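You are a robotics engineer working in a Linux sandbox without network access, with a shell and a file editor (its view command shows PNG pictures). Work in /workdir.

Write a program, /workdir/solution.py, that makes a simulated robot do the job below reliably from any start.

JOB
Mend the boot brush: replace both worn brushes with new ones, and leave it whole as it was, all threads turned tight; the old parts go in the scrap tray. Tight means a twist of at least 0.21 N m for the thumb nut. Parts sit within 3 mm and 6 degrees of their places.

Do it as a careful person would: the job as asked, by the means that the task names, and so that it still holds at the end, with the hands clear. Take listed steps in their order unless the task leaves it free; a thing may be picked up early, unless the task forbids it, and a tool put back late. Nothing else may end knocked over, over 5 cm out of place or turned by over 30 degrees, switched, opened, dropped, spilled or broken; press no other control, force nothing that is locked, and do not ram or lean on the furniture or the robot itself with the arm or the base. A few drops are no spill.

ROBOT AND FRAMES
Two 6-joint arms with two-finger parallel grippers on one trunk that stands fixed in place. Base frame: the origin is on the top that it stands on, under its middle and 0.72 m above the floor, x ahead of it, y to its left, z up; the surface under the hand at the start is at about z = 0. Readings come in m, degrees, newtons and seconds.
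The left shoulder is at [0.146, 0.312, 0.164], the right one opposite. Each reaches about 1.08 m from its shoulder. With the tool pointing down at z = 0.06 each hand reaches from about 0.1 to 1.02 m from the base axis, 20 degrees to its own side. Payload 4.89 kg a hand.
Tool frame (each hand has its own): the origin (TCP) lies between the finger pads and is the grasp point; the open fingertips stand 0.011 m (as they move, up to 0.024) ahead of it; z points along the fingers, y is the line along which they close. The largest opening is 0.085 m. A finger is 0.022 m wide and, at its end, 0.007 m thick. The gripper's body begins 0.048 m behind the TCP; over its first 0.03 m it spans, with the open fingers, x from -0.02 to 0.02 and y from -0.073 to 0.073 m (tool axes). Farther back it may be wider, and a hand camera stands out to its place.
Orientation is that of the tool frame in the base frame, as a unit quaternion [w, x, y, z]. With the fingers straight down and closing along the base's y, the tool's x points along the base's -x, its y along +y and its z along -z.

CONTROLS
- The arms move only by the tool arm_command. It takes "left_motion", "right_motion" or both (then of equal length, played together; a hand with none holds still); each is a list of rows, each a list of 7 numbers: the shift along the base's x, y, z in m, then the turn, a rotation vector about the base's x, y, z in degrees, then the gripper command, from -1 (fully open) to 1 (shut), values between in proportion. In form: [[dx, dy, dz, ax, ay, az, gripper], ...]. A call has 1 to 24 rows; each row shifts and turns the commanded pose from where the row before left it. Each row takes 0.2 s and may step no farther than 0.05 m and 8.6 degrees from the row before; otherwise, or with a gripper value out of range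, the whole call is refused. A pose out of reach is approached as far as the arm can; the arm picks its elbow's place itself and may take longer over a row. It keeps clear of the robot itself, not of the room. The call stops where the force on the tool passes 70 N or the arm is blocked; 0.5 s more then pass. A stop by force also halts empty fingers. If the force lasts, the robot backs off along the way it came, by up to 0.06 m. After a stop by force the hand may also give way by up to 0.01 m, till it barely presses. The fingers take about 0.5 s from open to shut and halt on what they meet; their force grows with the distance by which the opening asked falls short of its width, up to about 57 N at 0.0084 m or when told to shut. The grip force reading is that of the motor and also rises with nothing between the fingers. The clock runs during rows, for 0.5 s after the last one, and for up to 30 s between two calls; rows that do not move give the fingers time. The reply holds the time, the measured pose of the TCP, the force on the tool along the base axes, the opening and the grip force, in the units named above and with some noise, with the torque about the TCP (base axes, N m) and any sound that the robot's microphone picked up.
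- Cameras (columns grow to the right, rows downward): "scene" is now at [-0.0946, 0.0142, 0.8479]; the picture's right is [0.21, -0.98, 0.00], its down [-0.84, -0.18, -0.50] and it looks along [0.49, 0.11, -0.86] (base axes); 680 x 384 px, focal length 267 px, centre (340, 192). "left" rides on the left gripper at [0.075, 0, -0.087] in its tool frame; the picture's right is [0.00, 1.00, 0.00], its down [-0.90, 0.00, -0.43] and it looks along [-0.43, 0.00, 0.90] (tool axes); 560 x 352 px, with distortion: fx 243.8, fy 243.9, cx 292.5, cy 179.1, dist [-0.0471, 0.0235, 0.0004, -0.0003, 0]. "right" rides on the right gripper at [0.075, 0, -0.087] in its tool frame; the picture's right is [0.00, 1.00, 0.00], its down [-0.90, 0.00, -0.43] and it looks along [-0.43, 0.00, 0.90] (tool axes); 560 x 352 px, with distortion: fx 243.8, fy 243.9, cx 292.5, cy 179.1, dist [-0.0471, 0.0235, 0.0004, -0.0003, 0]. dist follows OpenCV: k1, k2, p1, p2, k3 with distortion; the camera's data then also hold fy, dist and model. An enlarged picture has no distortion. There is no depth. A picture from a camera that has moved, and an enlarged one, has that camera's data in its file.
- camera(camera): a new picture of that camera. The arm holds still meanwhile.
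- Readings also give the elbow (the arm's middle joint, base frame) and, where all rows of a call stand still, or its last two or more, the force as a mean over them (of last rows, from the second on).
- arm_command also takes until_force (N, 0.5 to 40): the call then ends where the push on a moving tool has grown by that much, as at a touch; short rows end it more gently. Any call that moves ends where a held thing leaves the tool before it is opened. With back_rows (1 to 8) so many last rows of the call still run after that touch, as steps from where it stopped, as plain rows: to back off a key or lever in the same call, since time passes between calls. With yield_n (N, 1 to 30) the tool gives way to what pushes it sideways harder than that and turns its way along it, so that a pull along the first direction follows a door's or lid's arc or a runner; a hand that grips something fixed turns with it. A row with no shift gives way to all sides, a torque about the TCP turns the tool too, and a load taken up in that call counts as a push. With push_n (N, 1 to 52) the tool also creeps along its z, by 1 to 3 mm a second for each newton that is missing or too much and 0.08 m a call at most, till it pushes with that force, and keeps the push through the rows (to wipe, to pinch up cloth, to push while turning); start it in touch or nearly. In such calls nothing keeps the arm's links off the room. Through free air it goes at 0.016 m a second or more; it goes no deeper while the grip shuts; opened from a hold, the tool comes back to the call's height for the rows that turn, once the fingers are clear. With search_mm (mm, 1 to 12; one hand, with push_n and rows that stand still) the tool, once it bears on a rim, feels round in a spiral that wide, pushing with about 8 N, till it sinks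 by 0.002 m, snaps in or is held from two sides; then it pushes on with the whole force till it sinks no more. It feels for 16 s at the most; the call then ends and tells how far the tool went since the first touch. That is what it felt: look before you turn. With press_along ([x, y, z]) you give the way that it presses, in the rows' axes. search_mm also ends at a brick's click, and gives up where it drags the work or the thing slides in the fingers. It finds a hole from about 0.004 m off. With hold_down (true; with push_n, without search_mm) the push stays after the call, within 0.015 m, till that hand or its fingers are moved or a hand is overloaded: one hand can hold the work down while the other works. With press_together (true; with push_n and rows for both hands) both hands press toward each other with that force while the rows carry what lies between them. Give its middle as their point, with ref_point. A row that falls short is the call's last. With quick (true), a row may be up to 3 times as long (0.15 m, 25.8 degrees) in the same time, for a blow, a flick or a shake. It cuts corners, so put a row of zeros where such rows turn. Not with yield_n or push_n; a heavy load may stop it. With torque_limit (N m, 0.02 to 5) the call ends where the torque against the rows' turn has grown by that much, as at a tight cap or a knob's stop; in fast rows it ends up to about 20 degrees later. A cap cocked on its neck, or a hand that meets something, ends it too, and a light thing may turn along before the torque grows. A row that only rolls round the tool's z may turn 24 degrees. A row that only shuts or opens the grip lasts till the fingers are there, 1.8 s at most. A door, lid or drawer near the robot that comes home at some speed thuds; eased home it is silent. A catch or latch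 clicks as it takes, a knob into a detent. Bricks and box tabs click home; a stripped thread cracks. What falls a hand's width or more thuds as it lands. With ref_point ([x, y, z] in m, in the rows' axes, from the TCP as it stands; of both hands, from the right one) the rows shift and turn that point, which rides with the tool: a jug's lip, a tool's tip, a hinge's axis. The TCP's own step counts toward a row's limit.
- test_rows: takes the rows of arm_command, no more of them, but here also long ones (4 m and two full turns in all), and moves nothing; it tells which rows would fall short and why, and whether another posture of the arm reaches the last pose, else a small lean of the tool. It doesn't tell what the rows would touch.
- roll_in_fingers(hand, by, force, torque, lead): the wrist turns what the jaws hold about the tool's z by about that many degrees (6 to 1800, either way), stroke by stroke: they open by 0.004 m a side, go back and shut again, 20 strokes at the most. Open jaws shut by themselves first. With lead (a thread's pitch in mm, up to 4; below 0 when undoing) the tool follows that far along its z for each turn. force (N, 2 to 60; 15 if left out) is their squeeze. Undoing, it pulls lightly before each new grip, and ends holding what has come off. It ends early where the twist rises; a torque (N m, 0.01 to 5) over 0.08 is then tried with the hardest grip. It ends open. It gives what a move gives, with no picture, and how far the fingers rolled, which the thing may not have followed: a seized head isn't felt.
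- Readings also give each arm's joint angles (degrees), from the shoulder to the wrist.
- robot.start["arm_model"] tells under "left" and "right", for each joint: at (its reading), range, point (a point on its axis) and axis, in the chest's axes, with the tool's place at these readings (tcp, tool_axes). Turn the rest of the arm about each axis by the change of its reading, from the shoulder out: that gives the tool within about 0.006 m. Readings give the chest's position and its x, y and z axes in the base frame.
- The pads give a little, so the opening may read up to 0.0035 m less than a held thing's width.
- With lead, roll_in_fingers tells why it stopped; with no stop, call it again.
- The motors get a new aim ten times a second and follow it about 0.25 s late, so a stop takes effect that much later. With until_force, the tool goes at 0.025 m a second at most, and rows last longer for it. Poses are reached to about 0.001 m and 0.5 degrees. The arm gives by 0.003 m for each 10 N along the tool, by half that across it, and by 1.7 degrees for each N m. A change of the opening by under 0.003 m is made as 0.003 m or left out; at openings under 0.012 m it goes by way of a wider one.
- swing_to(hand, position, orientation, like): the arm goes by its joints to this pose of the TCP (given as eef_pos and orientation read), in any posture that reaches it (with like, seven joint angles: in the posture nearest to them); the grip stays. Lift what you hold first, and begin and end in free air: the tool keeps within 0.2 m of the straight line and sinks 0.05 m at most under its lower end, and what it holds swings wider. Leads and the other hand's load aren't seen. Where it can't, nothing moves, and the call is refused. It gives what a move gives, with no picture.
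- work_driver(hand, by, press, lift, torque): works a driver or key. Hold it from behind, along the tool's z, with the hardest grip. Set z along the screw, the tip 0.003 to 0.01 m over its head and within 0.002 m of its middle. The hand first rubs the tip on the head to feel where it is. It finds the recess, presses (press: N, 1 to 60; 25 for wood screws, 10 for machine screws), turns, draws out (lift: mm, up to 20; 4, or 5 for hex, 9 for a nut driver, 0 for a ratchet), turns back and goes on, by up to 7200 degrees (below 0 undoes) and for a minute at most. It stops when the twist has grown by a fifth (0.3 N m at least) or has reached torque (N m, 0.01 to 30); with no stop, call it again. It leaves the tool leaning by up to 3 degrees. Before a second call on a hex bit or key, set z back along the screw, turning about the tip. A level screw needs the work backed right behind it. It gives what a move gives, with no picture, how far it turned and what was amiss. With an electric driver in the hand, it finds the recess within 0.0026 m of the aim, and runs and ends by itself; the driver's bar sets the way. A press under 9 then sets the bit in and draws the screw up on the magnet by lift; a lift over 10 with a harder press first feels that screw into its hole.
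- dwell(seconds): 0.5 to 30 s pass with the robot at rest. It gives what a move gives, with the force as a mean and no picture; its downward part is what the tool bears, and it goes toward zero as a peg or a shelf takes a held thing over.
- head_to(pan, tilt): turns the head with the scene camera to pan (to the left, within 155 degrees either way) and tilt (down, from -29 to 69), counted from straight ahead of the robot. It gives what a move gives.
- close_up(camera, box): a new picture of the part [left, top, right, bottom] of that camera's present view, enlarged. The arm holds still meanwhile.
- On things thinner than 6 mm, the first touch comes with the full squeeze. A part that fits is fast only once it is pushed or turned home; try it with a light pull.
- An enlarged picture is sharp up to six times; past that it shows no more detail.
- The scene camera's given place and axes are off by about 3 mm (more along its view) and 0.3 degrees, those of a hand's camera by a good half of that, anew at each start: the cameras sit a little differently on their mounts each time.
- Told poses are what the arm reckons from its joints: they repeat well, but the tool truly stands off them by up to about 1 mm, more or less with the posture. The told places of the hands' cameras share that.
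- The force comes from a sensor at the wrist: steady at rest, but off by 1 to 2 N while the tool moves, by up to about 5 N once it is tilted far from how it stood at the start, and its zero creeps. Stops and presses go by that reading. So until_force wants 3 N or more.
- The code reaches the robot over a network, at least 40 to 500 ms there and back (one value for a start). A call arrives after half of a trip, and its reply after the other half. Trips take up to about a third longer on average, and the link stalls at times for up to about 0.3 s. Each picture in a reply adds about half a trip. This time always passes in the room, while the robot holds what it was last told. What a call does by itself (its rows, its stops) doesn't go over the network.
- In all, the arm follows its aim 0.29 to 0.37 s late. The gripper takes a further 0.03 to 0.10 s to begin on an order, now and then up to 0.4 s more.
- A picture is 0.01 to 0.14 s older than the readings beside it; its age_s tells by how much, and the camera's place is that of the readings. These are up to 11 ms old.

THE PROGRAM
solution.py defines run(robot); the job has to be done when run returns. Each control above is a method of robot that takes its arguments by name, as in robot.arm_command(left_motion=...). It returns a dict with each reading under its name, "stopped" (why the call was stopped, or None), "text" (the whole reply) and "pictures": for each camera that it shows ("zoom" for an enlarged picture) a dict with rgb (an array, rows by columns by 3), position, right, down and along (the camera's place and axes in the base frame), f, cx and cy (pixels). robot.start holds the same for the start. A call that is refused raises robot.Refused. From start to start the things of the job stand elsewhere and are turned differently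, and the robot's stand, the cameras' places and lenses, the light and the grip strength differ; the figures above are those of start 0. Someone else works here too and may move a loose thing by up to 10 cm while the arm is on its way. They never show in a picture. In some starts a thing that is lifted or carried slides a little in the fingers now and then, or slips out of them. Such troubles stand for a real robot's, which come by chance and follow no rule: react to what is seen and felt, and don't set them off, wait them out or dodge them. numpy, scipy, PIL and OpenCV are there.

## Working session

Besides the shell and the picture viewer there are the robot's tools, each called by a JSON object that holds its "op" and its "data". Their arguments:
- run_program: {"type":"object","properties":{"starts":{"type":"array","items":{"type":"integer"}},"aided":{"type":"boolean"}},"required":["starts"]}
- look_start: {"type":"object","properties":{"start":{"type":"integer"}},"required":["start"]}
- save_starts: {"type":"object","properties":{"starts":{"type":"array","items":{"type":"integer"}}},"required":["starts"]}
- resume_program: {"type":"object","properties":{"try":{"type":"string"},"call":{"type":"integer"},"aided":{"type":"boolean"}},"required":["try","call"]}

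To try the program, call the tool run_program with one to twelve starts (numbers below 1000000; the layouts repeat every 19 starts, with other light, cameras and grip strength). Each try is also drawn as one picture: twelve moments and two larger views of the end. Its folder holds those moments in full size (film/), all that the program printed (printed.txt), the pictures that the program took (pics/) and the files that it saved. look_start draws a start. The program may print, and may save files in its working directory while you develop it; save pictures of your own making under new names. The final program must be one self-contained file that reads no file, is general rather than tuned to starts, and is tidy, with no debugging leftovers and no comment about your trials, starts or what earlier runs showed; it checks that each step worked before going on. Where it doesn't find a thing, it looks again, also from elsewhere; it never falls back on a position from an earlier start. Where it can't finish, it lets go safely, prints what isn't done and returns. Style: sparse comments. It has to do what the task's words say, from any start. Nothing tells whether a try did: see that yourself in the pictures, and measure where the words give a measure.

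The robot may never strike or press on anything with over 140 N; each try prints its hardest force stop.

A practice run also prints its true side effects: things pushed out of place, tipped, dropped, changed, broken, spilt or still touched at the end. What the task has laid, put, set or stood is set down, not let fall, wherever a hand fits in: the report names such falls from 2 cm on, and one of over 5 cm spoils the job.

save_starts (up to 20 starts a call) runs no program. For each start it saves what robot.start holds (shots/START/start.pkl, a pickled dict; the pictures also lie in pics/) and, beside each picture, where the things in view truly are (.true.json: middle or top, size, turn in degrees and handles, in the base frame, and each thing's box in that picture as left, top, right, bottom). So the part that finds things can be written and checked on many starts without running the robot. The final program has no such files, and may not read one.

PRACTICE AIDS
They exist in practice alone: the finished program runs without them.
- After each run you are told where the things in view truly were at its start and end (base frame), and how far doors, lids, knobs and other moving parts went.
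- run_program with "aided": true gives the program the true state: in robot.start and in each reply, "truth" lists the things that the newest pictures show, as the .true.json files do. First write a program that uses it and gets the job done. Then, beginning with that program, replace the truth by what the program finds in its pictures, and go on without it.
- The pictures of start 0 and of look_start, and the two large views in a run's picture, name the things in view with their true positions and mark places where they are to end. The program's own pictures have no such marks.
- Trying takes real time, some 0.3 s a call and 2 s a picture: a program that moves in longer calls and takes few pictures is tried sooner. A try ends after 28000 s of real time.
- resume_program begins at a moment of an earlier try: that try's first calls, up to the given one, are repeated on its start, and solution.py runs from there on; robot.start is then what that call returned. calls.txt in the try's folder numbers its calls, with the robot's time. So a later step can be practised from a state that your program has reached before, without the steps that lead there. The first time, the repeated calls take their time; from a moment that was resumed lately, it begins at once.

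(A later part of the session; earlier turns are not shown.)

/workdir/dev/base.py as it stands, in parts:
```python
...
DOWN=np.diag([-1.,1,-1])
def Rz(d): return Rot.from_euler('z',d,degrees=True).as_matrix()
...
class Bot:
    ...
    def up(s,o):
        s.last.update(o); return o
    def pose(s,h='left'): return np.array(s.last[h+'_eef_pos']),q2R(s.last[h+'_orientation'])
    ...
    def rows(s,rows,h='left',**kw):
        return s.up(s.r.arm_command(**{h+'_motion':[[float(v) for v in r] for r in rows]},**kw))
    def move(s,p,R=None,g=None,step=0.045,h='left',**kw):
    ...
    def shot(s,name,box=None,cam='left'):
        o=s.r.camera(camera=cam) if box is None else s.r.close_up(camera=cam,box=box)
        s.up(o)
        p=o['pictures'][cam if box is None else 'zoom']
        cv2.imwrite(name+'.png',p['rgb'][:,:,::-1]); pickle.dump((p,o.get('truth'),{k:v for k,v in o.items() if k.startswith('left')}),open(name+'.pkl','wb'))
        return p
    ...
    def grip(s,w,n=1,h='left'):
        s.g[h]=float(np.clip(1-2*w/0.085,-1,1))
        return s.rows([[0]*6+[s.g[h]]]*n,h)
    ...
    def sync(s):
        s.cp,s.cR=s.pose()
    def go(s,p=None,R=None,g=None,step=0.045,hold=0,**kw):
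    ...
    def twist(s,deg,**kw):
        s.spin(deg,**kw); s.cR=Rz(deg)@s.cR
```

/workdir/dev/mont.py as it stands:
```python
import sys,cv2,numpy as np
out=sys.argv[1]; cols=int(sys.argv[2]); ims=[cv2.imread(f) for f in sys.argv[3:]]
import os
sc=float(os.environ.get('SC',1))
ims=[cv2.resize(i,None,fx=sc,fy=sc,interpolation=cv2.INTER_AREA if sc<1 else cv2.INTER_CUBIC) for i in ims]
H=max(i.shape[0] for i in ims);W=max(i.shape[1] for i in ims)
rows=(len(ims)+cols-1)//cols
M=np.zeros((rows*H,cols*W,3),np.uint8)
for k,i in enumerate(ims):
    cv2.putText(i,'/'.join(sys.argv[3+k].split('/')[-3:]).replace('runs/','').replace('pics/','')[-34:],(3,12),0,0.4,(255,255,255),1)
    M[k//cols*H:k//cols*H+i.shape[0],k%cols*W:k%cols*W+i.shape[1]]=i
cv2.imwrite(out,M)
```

{"op": "run_program", "data": {"starts": [5,9,13,14], "aided": true}}

```text
start 5: the program ran to its end; ended at 284 s after 178 calls; force stops 0; side effects: none; picture: runs/009_start5/film.png
truly, at the start (base frame, m): boot brush frame middle [0.37, 0.21, 0.063], turned -90.0 degrees; new brush middle [0.298, 0.528, 0.026], turned -85.0 degrees; new brush middle [0.37, 0.418, 0.026], turned -90.0 degrees; clamp frame middle [0.377, 0.21, 0.097], turned -90.0 degrees; thumb nut middle [0.312, 0.306, 0.111], turned -90.0 degrees; thumb nut middle [0.428, 0.306, 0.111], turned -90.0 degrees; thumb nut middle [0.312, 0.114, 0.111], turned -90.0 degrees; thumb nut middle [0.428, 0.114, 0.111], turned -90.0 degrees; worn brush middle [0.37, 0.292, 0.074], turned -90.0 degrees; worn brush middle [0.37, 0.128, 0.074], turned 90.0 degrees; scrub scrap top [0.37, -0.27, 0.013], turned -90.0 degrees; boot brush leaflet middle [0.653, 0.106, 0.133], turned -91.0 degrees; repair work board middle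 [0.37, 0.095, 0.005], turned -90.0 degrees; scrap tray middle [0.37, -0.27, 0.022], turned -90.0 degrees
truly, at the end (base frame, m): boot brush frame middle [0.37, 0.21, 0.063], turned -90.0 degrees; new brush middle [0.298, 0.528, 0.026], turned -85.0 degrees; new brush middle [0.37, 0.418, 0.026], turned -90.0 degrees; clamp frame middle [0.377, 0.21, 0.097], turned -90.0 degrees; thumb nut middle [0.36, 0.0, 0.017], turned -2.0 degrees; thumb nut middle [0.428, 0.306, 0.111], turned -90.0 degrees; thumb nut middle [0.312, 0.114, 0.111], turned -91.0 degrees; thumb nut middle [0.428, 0.114, 0.111], turned -90.0 degrees; worn brush middle [0.37, 0.292, 0.074], turned -90.0 degrees; worn brush middle [0.37, 0.128, 0.074], turned 90.0 degrees; scrub scrap top [0.37, -0.27, 0.013], turned -90.0 degrees; scrap tray middle [0.37, -0.27, 0.022], turned -90.0 degrees; repair work board middle [0.37, 0.095, 0.005], turned -90.0 degrees; boot brush leaflet middle [0.653, 0.106, 0.133], turned -91.0 degrees; welcome tray middle [0.64, -0.335, 0.014], turned 0.0 degrees; yellow avalanche beacon mode dial middle [0.588, -0.75, 0.156], turned to 0.0 degrees (shut 0.0, open 120.0)
truly, parts that move: yellow avalanche beacon mode dial turns from 0 (shut) to 120 (open) degrees: 0 at the start, 0 to 0 on the way, 0 at the end

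start 9: the program ran to its end; ended at 262 s after 178 calls; force stops 0; side effects: none; picture: runs/009_start9/film.png
truly, at the start (base frame, m): boot brush frame middle [0.37, 0.21, 0.063], turned -90.0 degrees; new brush middle [0.413, 0.57, 0.026], turned 113.0 degrees; new brush middle [0.42, 0.398, 0.026], turned -73.0 degrees; clamp frame middle [0.377, 0.21, 0.097], turned -90.0 degrees; thumb nut middle [0.312, 0.306, 0.111], turned -90.0 degrees; thumb nut middle [0.428, 0.306, 0.111], turned -90.0 degrees; thumb nut middle [0.312, 0.114, 0.111], turned -90.0 degrees; thumb nut middle [0.428, 0.114, 0.111], turned -90.0 degrees; worn brush middle [0.37, 0.292, 0.074], turned -90.0 degrees; worn brush middle [0.37, 0.128, 0.074], turned 90.0 degrees; scrub scrap top [0.37, -0.27, 0.013], turned -90.0 degrees; repair work board middle [0.37, 0.095, 0.005], turned -90.0 degrees; boot brush leaflet middle [0.65, 0.095, 0.133], turned -90.0 degrees
truly, at the end (base frame, m): boot brush frame middle [0.37, 0.21, 0.063], turned -90.0 degrees; new brush middle [0.413, 0.57, 0.026], turned 113.0 degrees; new brush middle [0.42, 0.398, 0.026], turned -73.0 degrees; clamp frame middle [0.377, 0.21, 0.097], turned -90.0 degrees; thumb nut middle [0.36, 0.001, 0.017], turned -26.0 degrees; thumb nut middle [0.428, 0.306, 0.111], turned -90.0 degrees; thumb nut middle [0.312, 0.114, 0.111], turned -91.0 degrees; thumb nut middle [0.428, 0.114, 0.111], turned -90.0 degrees; worn brush middle [0.37, 0.292, 0.074], turned -90.0 degrees; worn brush middle [0.37, 0.128, 0.074], turned 90.0 degrees; scrub scrap top [0.37, -0.27, 0.013], turned -90.0 degrees; scrap tray middle [0.37, -0.27, 0.022], turned -90.0 degrees; repair work board middle [0.37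, 0.095, 0.005], turned -90.0 degrees; boot brush leaflet middle [0.65, 0.095, 0.133], turned -90.0 degrees; welcome tray middle [0.64, -0.335, 0.014], turned 0.0 degrees; yellow avalanche beacon mode dial middle [0.588, -0.75, 0.156], turned to 0.0 degrees (shut 0.0, open 120.0)
truly, parts that move: yellow avalanche beacon mode dial turns from 0 (shut) to 120 (open) degrees: 0 at the start, 0 to 0 on the way, 0 at the end

start 13: the program ran to its end; ended at 250 s after 178 calls; force stops 0; side effects: none; picture: runs/009_start13/film.png
truly, at the start (base frame, m): boot brush frame middle [0.37, 0.21, 0.063], turned -90.0 degrees; new brush middle [0.407, 0.574, 0.025], turned 150.0 degrees; new brush middle [0.399, 0.408, 0.026], turned -85.0 degrees; clamp frame middle [0.377, 0.21, 0.097], turned -90.0 degrees; thumb nut middle [0.312, 0.306, 0.111], turned -90.0 degrees; thumb nut middle [0.428, 0.306, 0.111], turned -90.0 degrees; thumb nut middle [0.312, 0.114, 0.111], turned -90.0 degrees; thumb nut middle [0.428, 0.114, 0.111], turned -90.0 degrees; worn brush middle [0.37, 0.292, 0.074], turned -90.0 degrees; worn brush middle [0.37, 0.128, 0.074], turned 90.0 degrees; scrub scrap top [0.37, -0.27, 0.013], turned -90.0 degrees; boot brush leaflet middle [0.65, 0.095, 0.133], turned -90.0 degrees; repair work board middle [0.37, 0.095, 0.005], turned -90.0 degrees; entrance door lever middle [0.767, -0.241, 0.36], turned to -0.0 degrees (shut 0.0, open 35.0); scrap tray middle [0.37, -0.27, 0.022], turned -90.0 degrees; hall light switch middle [0.837, 0.73, 0.43], turned to 16.0 degrees (shut 0.0, open 16.0)
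truly, at the end (base frame, m): boot brush frame middle [0.37, 0.21, 0.063], turned -90.0 degrees; new brush middle [0.407, 0.574, 0.025], turned 150.0 degrees; new brush middle [0.4, 0.408, 0.026], turned -85.0 degrees; clamp frame middle [0.377, 0.21, 0.097], turned -90.0 degrees; thumb nut middle [0.361, 0.0, 0.017], turned -12.0 degrees; thumb nut middle [0.428, 0.306, 0.111], turned -90.0 degrees; thumb nut middle [0.312, 0.114, 0.111], turned -90.0 degrees; thumb nut middle [0.428, 0.114, 0.111], turned -90.0 degrees; worn brush middle [0.37, 0.292, 0.074], turned -90.0 degrees; worn brush middle [0.37, 0.128, 0.074], turned 90.0 degrees; scrub scrap top [0.37, -0.27, 0.013], turned -90.0 degrees; scrap tray middle [0.37, -0.27, 0.022], turned -90.0 degrees; repair work board middle [0.37, 0.095, 0.005], turned -90.0 degrees; boot brush leaflet middle [0.65, 0.095, 0.133], turned -90.0 degrees; welcome tray middle [0.64, -0.335, 0.014], turned 0.0 degrees; yellow avalanche beacon mode dial middle [0.588, -0.75, 0.156], turned to 0.0 degrees (shut 0.0, open 120.0)
truly, parts that move: entrance door lever turns from 0 (shut) to 35 (open) degrees: -0 at the start, -0 to -0 on the way, -0 at the end; hall light switch turns from 0 (shut) to 16 (open) degrees: 16 at the start, 16 to 16 on the way, 16 at the end; yellow avalanche beacon mode dial turns from 0 (shut) to 120 (open) degrees: 0 at the start, 0 to 0 on the way, 0 at the end

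start 14: the program ran to its end; ended at 290 s after 178 calls; force stops 0; side effects: none; picture: runs/009_start14/film.png
truly, at the start (base frame, m): boot brush frame middle [0.37, 0.21, 0.063], turned -90.0 degrees; new brush middle [0.367, 0.539, 0.026], turned -76.0 degrees; new brush middle [0.451, 0.408, 0.026], turned 97.0 degrees; clamp frame middle [0.377, 0.21, 0.097], turned -90.0 degrees; thumb nut middle [0.312, 0.306, 0.111], turned -90.0 degrees; thumb nut middle [0.428, 0.306, 0.111], turned -90.0 degrees; thumb nut middle [0.312, 0.114, 0.111], turned -90.0 degrees; thumb nut middle [0.428, 0.114, 0.111], turned -90.0 degrees; worn brush middle [0.37, 0.292, 0.074], turned -90.0 degrees; worn brush middle [0.37, 0.128, 0.074], turned 90.0 degrees; scrub scrap top [0.37, -0.27, 0.013], turned -90.0 degrees; repair work board middle [0.37, 0.095, 0.005], turned -90.0 degrees; boot brush leaflet middle [0.65, 0.095, 0.133], turned -90.0 degrees; hall light switch middle [0.837, 0.73, 0.43], turned to 16.0 degrees (shut 0.0, open 16.0); guest towel middle [0.518, 0.99, 0.143], its own corners [[0.304, 1.148, 0.143], [0.301, 0.847, 0.143], [0.724, 0.839, 0.143], [0.727, 1.139, 0.143]], 100% lying open; scrap tray middle [0.37, -0.27, 0.022], turned -90.0 degrees
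truly, at the end (base frame, m): boot brush frame middle [0.37, 0.21, 0.063], turned -90.0 degrees; new brush middle [0.368, 0.539, 0.026], turned -76.0 degrees; new brush middle [0.452, 0.408, 0.026], turned 97.0 degrees; clamp frame middle [0.377, 0.21, 0.097], turned -90.0 degrees; thumb nut middle [0.36, 0.0, 0.017], turned 0.0 degrees; thumb nut middle [0.428, 0.306, 0.111], turned -90.0 degrees; thumb nut middle [0.312, 0.114, 0.111], turned -91.0 degrees; thumb nut middle [0.428, 0.114, 0.111], turned -90.0 degrees; worn brush middle [0.37, 0.292, 0.074], turned -90.0 degrees; worn brush middle [0.37, 0.128, 0.074], turned 90.0 degrees; scrub scrap top [0.37, -0.27, 0.013], turned -90.0 degrees; scrap tray middle [0.37, -0.27, 0.022], turned -90.0 degrees; repair work board middle [0.37, 0.095, 0.005], turned -90.0 degrees; boot brush leaflet middle [0.65, 0.095, 0.133], turned -90.0 degrees; welcome tray middle [0.64, -0.335, 0.014], turned 0.0 degrees; yellow avalanche beacon mode dial middle [0.588, -0.75, 0.156], turned to 0.0 degrees (shut 0.0, open 120.0)
truly, parts that move: hall light switch turns from 0 (shut) to 16 (open) degrees: 16 at the start, 16 to 16 on the way, 16 at the end; yellow avalanche beacon mode dial turns from 0 (shut) to 120 (open) degrees: 0 at the start, 0 to 0 on the way, 0 at the end
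```

```bash
cd /workdir; for s in 5 9 13 14; do echo == $s; cat runs/009_start$s/curve.txt; done
```

```text
== 5
1.5 [(-138.4, -0.03), (-136.7, -0.06), (-134.9, 0.08), (-133.6, 0.24), (-131.9, 0.23), (-130.8, -0.11), (-129.2, 0.16), (-127.6, 0.11), (-125.9, 0.09), (-124.6, 0.08), (-123.1, -0.02), (-121.4, 0.03), (-120.0, -0.05), (-118.5, 0.04), (-116.9, 0.02), (-115.4, -0.03), (-114.2, -0.01), (-112.7, 0.03), (-111.1, 0.04), (-109.4, 0.0)]
-2 [(-81.1, 0.03), (-83.1, 0.03), (-85.1, 0.01), (-87.2, 0.02), (-89.4, 0.03), (-91.5, 0.01), (-93.6, 0.0), (-95.6, -0.03), (-97.6, 0.02), (-99.3, 0.03), (-101.4, 0.01), (-103.4, 0.04), (-105.4, 0.06), (-107.5, 0.0)]
-1 [(-108.5, 0.06), (-109.6, -0.01), (-110.6, -0.03), (-111.6, 0.02), (-112.6, 0.02), (-113.6, 0.03), (-114.6, 0.04), (-115.7, 0.01), (-116.6, -0.01), (-117.7, -0.02), (-118.7, 0.0), (-119.7, 0.02), (-120.7, 0.02), (-121.8, 0.06), (-122.9, -0.04), (-123.8, 0.06), (-124.8, 0.13), (-125.6, -0.08), (-126.6, 0.15), (-127.5, -0.1), (-128.7, 0.19), (-129.6, 0.22), (-130.6, -0.13), (-131.5, 0.13), (-132.5, -0.08), (-133.4, 0.13), (-134.4, 0.02), (-135.5, -0.09), (-136.4, -0.09), (-137.7, 0.25), (-138.5, 0.24), (-139.4, -0.07), (-140.7, 0.14), (-141.4, -0.02), (-142.5, 0.08), (-143.3, 0.56), (-144.2, 0.02), (-145.3, 0.49), (-146.3, 0.16), (-147.2, 0.47), (-148.2, 0.62), (-149.1, 0.56), (-150.0, 0.6), (-150.9, 0.67), (-151.9, 0.61), (-153.1, 0.73), (-153.9, 0.36), (-154.7, 0.49), (-155.7, 0.31), (-156.5, 0.59)]
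1 [(-156.6, -0.01), (-155.4, 0.09), (-154.4, 0.04), (-153.6, 0.0), (-152.8, -0.06), (-152.1, -0.12), (-151.2, 0.08), (-150.5, -0.41), (-149.3, -0.49), (-148.3, -0.31), (-147.3, -0.46), (-146.3, -0.17)]
== 9
1.5 [(-138.5, 0.03), (-136.9, 0.12), (-134.9, 0.23), (-133.7, 0.24), (-132.4, 0.17), (-130.7, 0.1), (-129.0, 0.1), (-127.8, -0.02), (-126.2, -0.11), (-124.6, -0.09), (-123.1, 0.03), (-121.6, -0.06), (-120.1, -0.05), (-118.5, -0.05), (-116.9, 0.02), (-115.7, 0.04), (-114.2, 0.05), (-112.6, 0.03), (-111.1, -0.01), (-109.5, -0.02)]
-2 [(-81.6, 0.05), (-83.4, 0.03), (-85.6, 0.01), (-87.6, 0.02), (-89.7, 0.0), (-91.7, 0.03), (-93.8, -0.02), (-95.7, 0.01), (-97.4, 0.01), (-99.6, 0.0), (-101.6, 0.04), (-103.7, 0.02), (-105.7, 0.03), (-107.9, 0.02)]
-1 [(-108.9, 0.03), (-109.9, -0.04), (-111.0, -0.02), (-111.9, 0.01), (-112.9, 0.04), (-113.9, 0.04), (-114.9, -0.02), (-116.0, -0.01), (-117.0, -0.04), (-117.6, -0.02), (-118.6, 0.04), (-119.6, -0.04), (-120.7, 0.05), (-121.7, 0.08), (-122.8, -0.08), (-123.7, 0.02), (-124.7, 0.04), (-125.6, 0.07), (-126.7, -0.13), (-127.6, 0.09), (-128.5, 0.19), (-129.5, 0.0), (-130.6, 0.22), (-131.6, 0.11), (-132.6, 0.06), (-133.5, -0.05), (-134.6, 0.22), (-135.5, 0.02), (-136.7, 0.04), (-137.5, 0.0), (-138.8, 0.22), (-139.5, -0.12), (-140.6, 0.27), (-141.3, 0.14), (-142.4, -0.01), (-143.5, 0.04), (-144.2, 0.55), (-145.2, 0.0), (-146.2, 0.59), (-147.2, 0.49), (-148.1, 0.42), (-149.0, 0.19), (-150.0, 0.59), (-151.0, 0.18), (-151.9, 0.24), (-153.2, 0.19), (-154.0, 0.76), (-154.9, 0.63), (-156.0, 0.72), (-156.9, 0.69)]
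1 [(-156.4, 0.57), (-155.4, 0.26), (-154.5, 0.27), (-153.7, 0.35), (-153.0, -0.13), (-152.1, -0.01), (-151.3, -0.4), (-150.6, -0.36), (-149.5, -0.49), (-148.6, -0.39), (-147.6, -0.64), (-146.6, -0.29)]
== 13
1.5 [(-138.6, -0.01), (-136.8, -0.07), (-135.3, 0.07), (-133.9, 0.27), (-132.6, -0.15), (-130.7, 0.0), (-129.4, 0.08), (-128.0, -0.14), (-126.6, -0.05), (-124.8, 0.05), (-123.5, -0.07), (-121.8, 0.01), (-120.1, -0.03), (-118.8, -0.03), (-117.1, -0.01), (-115.8, -0.03), (-114.2, 0.0), (-112.7, -0.01), (-111.0, 0.04), (-109.6, 0.02)]
-2 [(-81.7, 0.04), (-83.6, 0.01), (-85.6, 0.0), (-87.7, 0.02), (-89.6, 0.03), (-91.7, 0.05), (-93.2, 0.03), (-95.3, 0.02), (-97.5, 0.02), (-99.6, 0.0), (-101.8, -0.02), (-103.7, 0.04), (-105.6, 0.04), (-107.7, 0.04)]
-1 [(-108.7, 0.03), (-109.7, 0.04), (-110.7, -0.01), (-111.7, 0.04), (-112.6, 0.0), (-113.6, -0.02), (-114.6, -0.01), (-115.7, -0.01), (-116.7, 0.0), (-117.7, 0.0), (-118.7, -0.03), (-119.7, -0.02), (-120.7, -0.04), (-121.6, -0.01), (-122.6, 0.09), (-123.5, 0.11), (-124.5, 0.09), (-125.5, 0.1), (-126.5, 0.15), (-127.5, -0.02), (-128.4, 0.11), (-129.3, 0.2), (-130.5, 0.24), (-131.5, 0.14), (-132.4, 0.13), (-133.4, 0.32), (-134.4, 0.07), (-135.4, 0.07), (-136.6, 0.37), (-137.4, 0.4), (-138.7, 0.39), (-139.5, 0.19), (-140.6, -0.11), (-141.3, 0.02), (-142.5, 0.27), (-143.5, 0.42), (-144.5, 0.55), (-145.2, 0.06), (-146.2, 0.11), (-147.1, 0.6), (-148.1, 0.22), (-149.0, 0.68), (-150.2, 0.49), (-151.0, 0.41), (-152.0, 0.41), (-152.8, 0.62), (-153.8, 0.61), (-154.6, 0.31), (-155.8, 0.42), (-157.0, 0.36)]
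1 [(-156.9, 0.23), (-155.8, -0.02), (-154.5, -0.01), (-153.6, -0.01), (-152.8, 0.37), (-152.0, -0.03), (-151.0, 0.07), (-150.2, -0.26), (-149.4, -0.29), (-148.5, -0.28), (-147.5, -0.56), (-146.6, -0.13)]
== 14
1.5 [(-138.1, 0.06), (-136.5, 0.03), (-134.8, 0.02), (-133.5, -0.04), (-132.3, -0.2), (-130.7, -0.2), (-129.2, 0.01), (-127.5, -0.13), (-125.9, -0.08), (-124.8, -0.03), (-123.2, 0.01), (-121.5, -0.04), (-120.0, -0.03), (-118.5, 0.02), (-116.9, -0.02), (-115.4, 0.0), (-114.2, -0.02), (-112.6, -0.02), (-111.4, 0.02), (-110.0, 0.03)]
-2 [(-81.4, 0.02), (-83.6, 0.02), (-85.6, 0.02), (-87.5, 0.03), (-89.5, 0.02), (-91.5, 0.0), (-93.6, 0.01), (-95.6, 0.01), (-97.7, 0.0), (-99.4, 0.03), (-101.5, 0.01), (-103.5, -0.02), (-105.5, 0.05), (-107.6, 0.02)]
-1 [(-108.6, 0.02), (-109.6, -0.01), (-110.6, -0.02), (-111.6, 0.03), (-112.6, 0.04), (-113.7, 0.03), (-114.9, 0.03), (-115.9, 0.0), (-117.0, 0.02), (-117.9, 0.04), (-119.1, -0.03), (-119.9, 0.05), (-120.9, 0.02), (-121.9, -0.03), (-122.4, -0.03), (-123.4, -0.03), (-124.4, 0.12), (-125.4, -0.09), (-126.4, -0.11), (-127.4, 0.19), (-128.4, 0.19), (-129.6, -0.03), (-130.6, 0.21), (-131.7, 0.15), (-132.7, 0.09), (-133.6, -0.02), (-134.5, 0.19), (-135.6, 0.24), (-136.4, 0.37), (-137.7, 0.32), (-138.4, 0.43), (-139.4, -0.04), (-140.3, 0.38), (-141.3, -0.03), (-142.4, 0.11), (-143.3, 0.0), (-144.3, 0.21), (-145.4, 0.2), (-146.0, 0.34), (-147.0, 0.34), (-148.0, 0.65), (-148.9, 0.67), (-150.0, 0.38), (-150.9, 0.12), (-151.9, 0.37), (-153.0, 0.41), (-153.8, 0.49), (-154.8, 0.24), (-155.8, 0.57), (-156.7, 0.43)]
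1 [(-156.8, 0.14), (-155.5, 0.29), (-154.5, 0.37), (-153.5, 0.41), (-152.9, 0.3), (-152.0, -0.25), (-150.7, 0.03), (-150.0, -0.11), (-149.2, -0.1), (-148.2, -0.23), (-147.2, -0.19), (-146.6, -0.49)]
```

```bash
cd /workdir; cat dev/base.py > solution.py; cat >> solution.py <<'E'
def run(robot):
    b=Bot(robot); b.sync()
    # right camera looks along +y at the left gripper
    along=np.array([0,1.,0]); right=np.array([1.,0,0]); down=np.cross(along,right)
    Ct=np.array([[0,1,0],[-0.9016,0,-0.4325],[-0.4325,0,0.9016]]).T
    Rr=np.c_[right,down,along]@Ct.T
    print(Rr)
    b.move([0.3,-0.3,0.40],DOWN,h='right')
    b.go([0.35,0.15,0.30],Rz(90)@DOWN)
    x,y,z,w=Rot.from_matrix(Rr).as_quat()
    try:
        b.up(robot.swing_to(hand='right',position=list(np.array([0.35,-0.25,0.32])-Rr@np.array([0.075,0,-0.087])),orientation=[w,x,y,z]))
        for wd in [0.085,0.066,0.04]:
            b.grip(wd); b.shot(f'side{wd}',[212,95,372,215],cam='right')
        b.twist(-90); b.shot('front',[172,60,412,215],cam='right')
    except Exception as e: print(e)
    b.grip(0.042)
    x,y=0.312,0.306
    b.go([x,y,0.16],Rz(15)@DOWN); b.go([x,y,0.128]); b.grip(0,3); j=lambda:b.last['left_joint angles'][-1]
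    j0=j(); print('original',j0)
    def slow(step,n,**kw):
        z=b.pose()[1][:,2]; b.rows([[0,0,0]+list(-z*step)+[1]]*n,**kw)
    slow(5,8)
    for step,lim in [(2,0.1),(2,0.2),(2,0.3),(2,0.4),(4,0.3),(23,0.1),(23,0.3),(2,0.5),(2,0.65),(3,0.8),(3,1.0),(4,1.3)]:
        if step>20: slow(20,5)
        slow(-step,24,torque_limit=lim); a=j()-j0; st=b.last['stopped']; tx=[l for l in b.last['text'].split('\n') if 'crack' in l or 'sound' in l]
        b.up(robot.dwell(seconds=1)); print(step,lim,'past original',round(-a,1),'mean M',b.last['left_moment'][2],bool(st),tx)
        if tx: break
        slow((j0+28-j())/8,8)
E
```

```text
(no output)
```

{"op": "run_program", "data": {"starts": [17,18]}}

```text
start 17: the program ran to its end; ended at 137 s after 46 calls; force stops 0; side effects: scrub clamp is still touched; scrub nut is still touched; picture: runs/010_start17/film.png
truly, at the start (base frame, m): boot brush frame middle [0.37, 0.21, 0.063], turned -90.0 degrees; new brush middle [0.326, 0.539, 0.026], turned 79.0 degrees; new brush middle [0.396, 0.403, 0.026], turned -65.0 degrees; clamp frame middle [0.377, 0.21, 0.097], turned -90.0 degrees; thumb nut middle [0.312, 0.306, 0.111], turned -90.0 degrees; thumb nut middle [0.428, 0.306, 0.111], turned -90.0 degrees; thumb nut middle [0.312, 0.114, 0.111], turned -90.0 degrees; thumb nut middle [0.428, 0.114, 0.111], turned -90.0 degrees; worn brush middle [0.37, 0.292, 0.074], turned -90.0 degrees; worn brush middle [0.37, 0.128, 0.074], turned 90.0 degrees; scrub scrap top [0.37, -0.27, 0.013], turned -90.0 degrees; boot brush leaflet middle [0.65, 0.095, 0.133], turned -90.0 degrees; repair work board middle [0.37, 0.095, 0.005], turned -90.0 degrees; scrap tray middle [0.37, -0.27, 0.022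], turned -90.0 degrees
truly, at the end (base frame, m): boot brush frame middle [0.37, 0.21, 0.063], turned -90.0 degrees; new brush middle [0.326, 0.539, 0.026], turned 79.0 degrees; new brush middle [0.396, 0.403, 0.026], turned -65.0 degrees; clamp frame middle [0.377, 0.21, 0.097], turned -90.0 degrees; thumb nut middle [0.312, 0.306, 0.111], turned -113.0 degrees; thumb nut middle [0.428, 0.306, 0.111], turned -90.0 degrees; thumb nut middle [0.312, 0.114, 0.111], turned -90.0 degrees; thumb nut middle [0.428, 0.114, 0.111], turned -90.0 degrees; worn brush middle [0.37, 0.292, 0.074], turned -90.0 degrees; worn brush middle [0.37, 0.128, 0.074], turned 90.0 degrees; scrub scrap top [0.37, -0.27, 0.013], turned -90.0 degrees; repair work board middle [0.37, 0.095, 0.005], turned -90.0 degrees; scrap tray middle [0.37, -0.27, 0.022], turned -90.0 degrees; boot brush leaflet middle [0.65, 0.095, 0.133], turned -90.0 degrees
[[ 0.      1.      0.    ]
 [-0.4325  0.      0.9016]
 [ 0.9016  0.      0.4325]]
it found no way there; nothing moved
original 10.6
2 0.1 past original -6.6 mean M -0.13 True []
2 0.2 past original -2.8 mean M 0.23 True []
2 0.3 past original 1.2 mean M -0.22 True []
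2 0.4 past original 3.7 mean M -0.07 True []
4 0.3 past original 3.2 mean M -0.1 True []
23 0.1 past original -5.9 mean M 0.03 True []
23 0.3 past original 12.3 mean M 0.03 True []
2 0.5 past original 6.6 mean M -0.16 True []
2 0.65 past original 12.9 mean M -0.06 True []
3 0.8 past original 43.7 mean M 0.41 False []
3 1.0 past original 43.3 mean M 0.29 False []
4 1.3 past original 67.9 mean M 0.22 False []

start 18: the program ran to its end; ended at 131 s after 46 calls; force stops 0; side effects: scrub clamp is still touched; scrub nut is still touched; picture: runs/010_start18/film.png
truly, at the start (base frame, m): boot brush frame middle [0.37, 0.21, 0.063], turned -90.0 degrees; new brush middle [0.32, 0.553, 0.026], turned -50.0 degrees; new brush middle [0.37, 0.418, 0.026], turned -90.0 degrees; clamp frame middle [0.377, 0.21, 0.097], turned -90.0 degrees; thumb nut middle [0.312, 0.306, 0.111], turned -90.0 degrees; thumb nut middle [0.428, 0.306, 0.111], turned -90.0 degrees; thumb nut middle [0.312, 0.114, 0.111], turned -90.0 degrees; thumb nut middle [0.428, 0.114, 0.111], turned -90.0 degrees; worn brush middle [0.37, 0.292, 0.074], turned -90.0 degrees; worn brush middle [0.37, 0.128, 0.074], turned 90.0 degrees; scrub scrap top [0.37, -0.27, 0.013], turned -90.0 degrees; boot brush leaflet middle [0.65, 0.095, 0.133], turned -90.0 degrees; repair work board middle [0.37, 0.095, 0.005], turned -90.0 degrees; scrap tray middle [0.37, -0.27, 0.022], turned -90.0 degrees; welcome tray middle [0.64, -0.335, 0.014], turned 0.0 degrees
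truly, at the end (base frame, m): boot brush frame middle [0.37, 0.21, 0.063], turned -90.0 degrees; new brush middle [0.32, 0.553, 0.026], turned -50.0 degrees; new brush middle [0.37, 0.418, 0.026], turned -90.0 degrees; clamp frame middle [0.377, 0.21, 0.097], turned -90.0 degrees; thumb nut middle [0.312, 0.306, 0.111], turned -118.0 degrees; thumb nut middle [0.428, 0.306, 0.111], turned -90.0 degrees; thumb nut middle [0.312, 0.114, 0.111], turned -90.0 degrees; thumb nut middle [0.428, 0.114, 0.111], turned -90.0 degrees; worn brush middle [0.37, 0.292, 0.074], turned -90.0 degrees; worn brush middle [0.37, 0.128, 0.074], turned 90.0 degrees; scrub scrap top [0.37, -0.27, 0.013], turned -90.0 degrees; repair work board middle [0.37, 0.095, 0.005], turned -90.0 degrees; boot brush leaflet middle [0.65, 0.095, 0.133], turned -90.0 degrees; scrap tray middle [0.37, -0.27, 0.022], turned -90.0 degrees
[[ 0.      1.      0.    ]
 [-0.4325  0.      0.9016]
 [ 0.9016  0.      0.4325]]
it found no way there; nothing moved
original 10.5
2 0.1 past original -9.0 mean M -0.06 True []
2 0.2 past original -4.0 mean M -0.08 True []
2 0.3 past original -0.9 mean M -0.23 True []
2 0.4 past original 4.0 mean M -0.01 True []
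4 0.3 past original 2.5 mean M -0.2 True []
23 0.1 past original -2.2 mean M -0.06 True []
23 0.3 past original 9.6 mean M 0.08 True []
2 0.5 past original 7.8 mean M 0.28 True []
2 0.65 past original 15.0 mean M 0.27 True []
3 0.8 past original 20.0 mean M 0.19 True []
3 1.0 past original 43.5 mean M 0.4 False []
4 1.3 past original 67.8 mean M 0.02 False []
```

```bash
cd /workdir; python3 - <<'E'
import cv2,numpy as np
rows=[]
for s in [5,9,13,14]:
    r=[]
    for n in ['n0','cal120','held1','stud0','stud1','mat0']:
        i=cv2.imread(f'runs/009_start{s}/{n}.png'); i=i[:350,105:455]; r.append(cv2.resize(i,(230,230),interpolation=cv2.INTER_AREA))
    rows.append(np.hstack(r))
cv2.imwrite('/tmp/m.png',np.vstack(rows))
E
SC=0.6 python3 dev/mont.py /tmp/m2.png 4 $(for i in 1 2 3 4 7 8 11 15; do echo runs/008_start$i/s1.png; done) $(for i in 2 7 8 15; do echo runs/008_start$i/s0.png; done)
```

```text
(no output)
```

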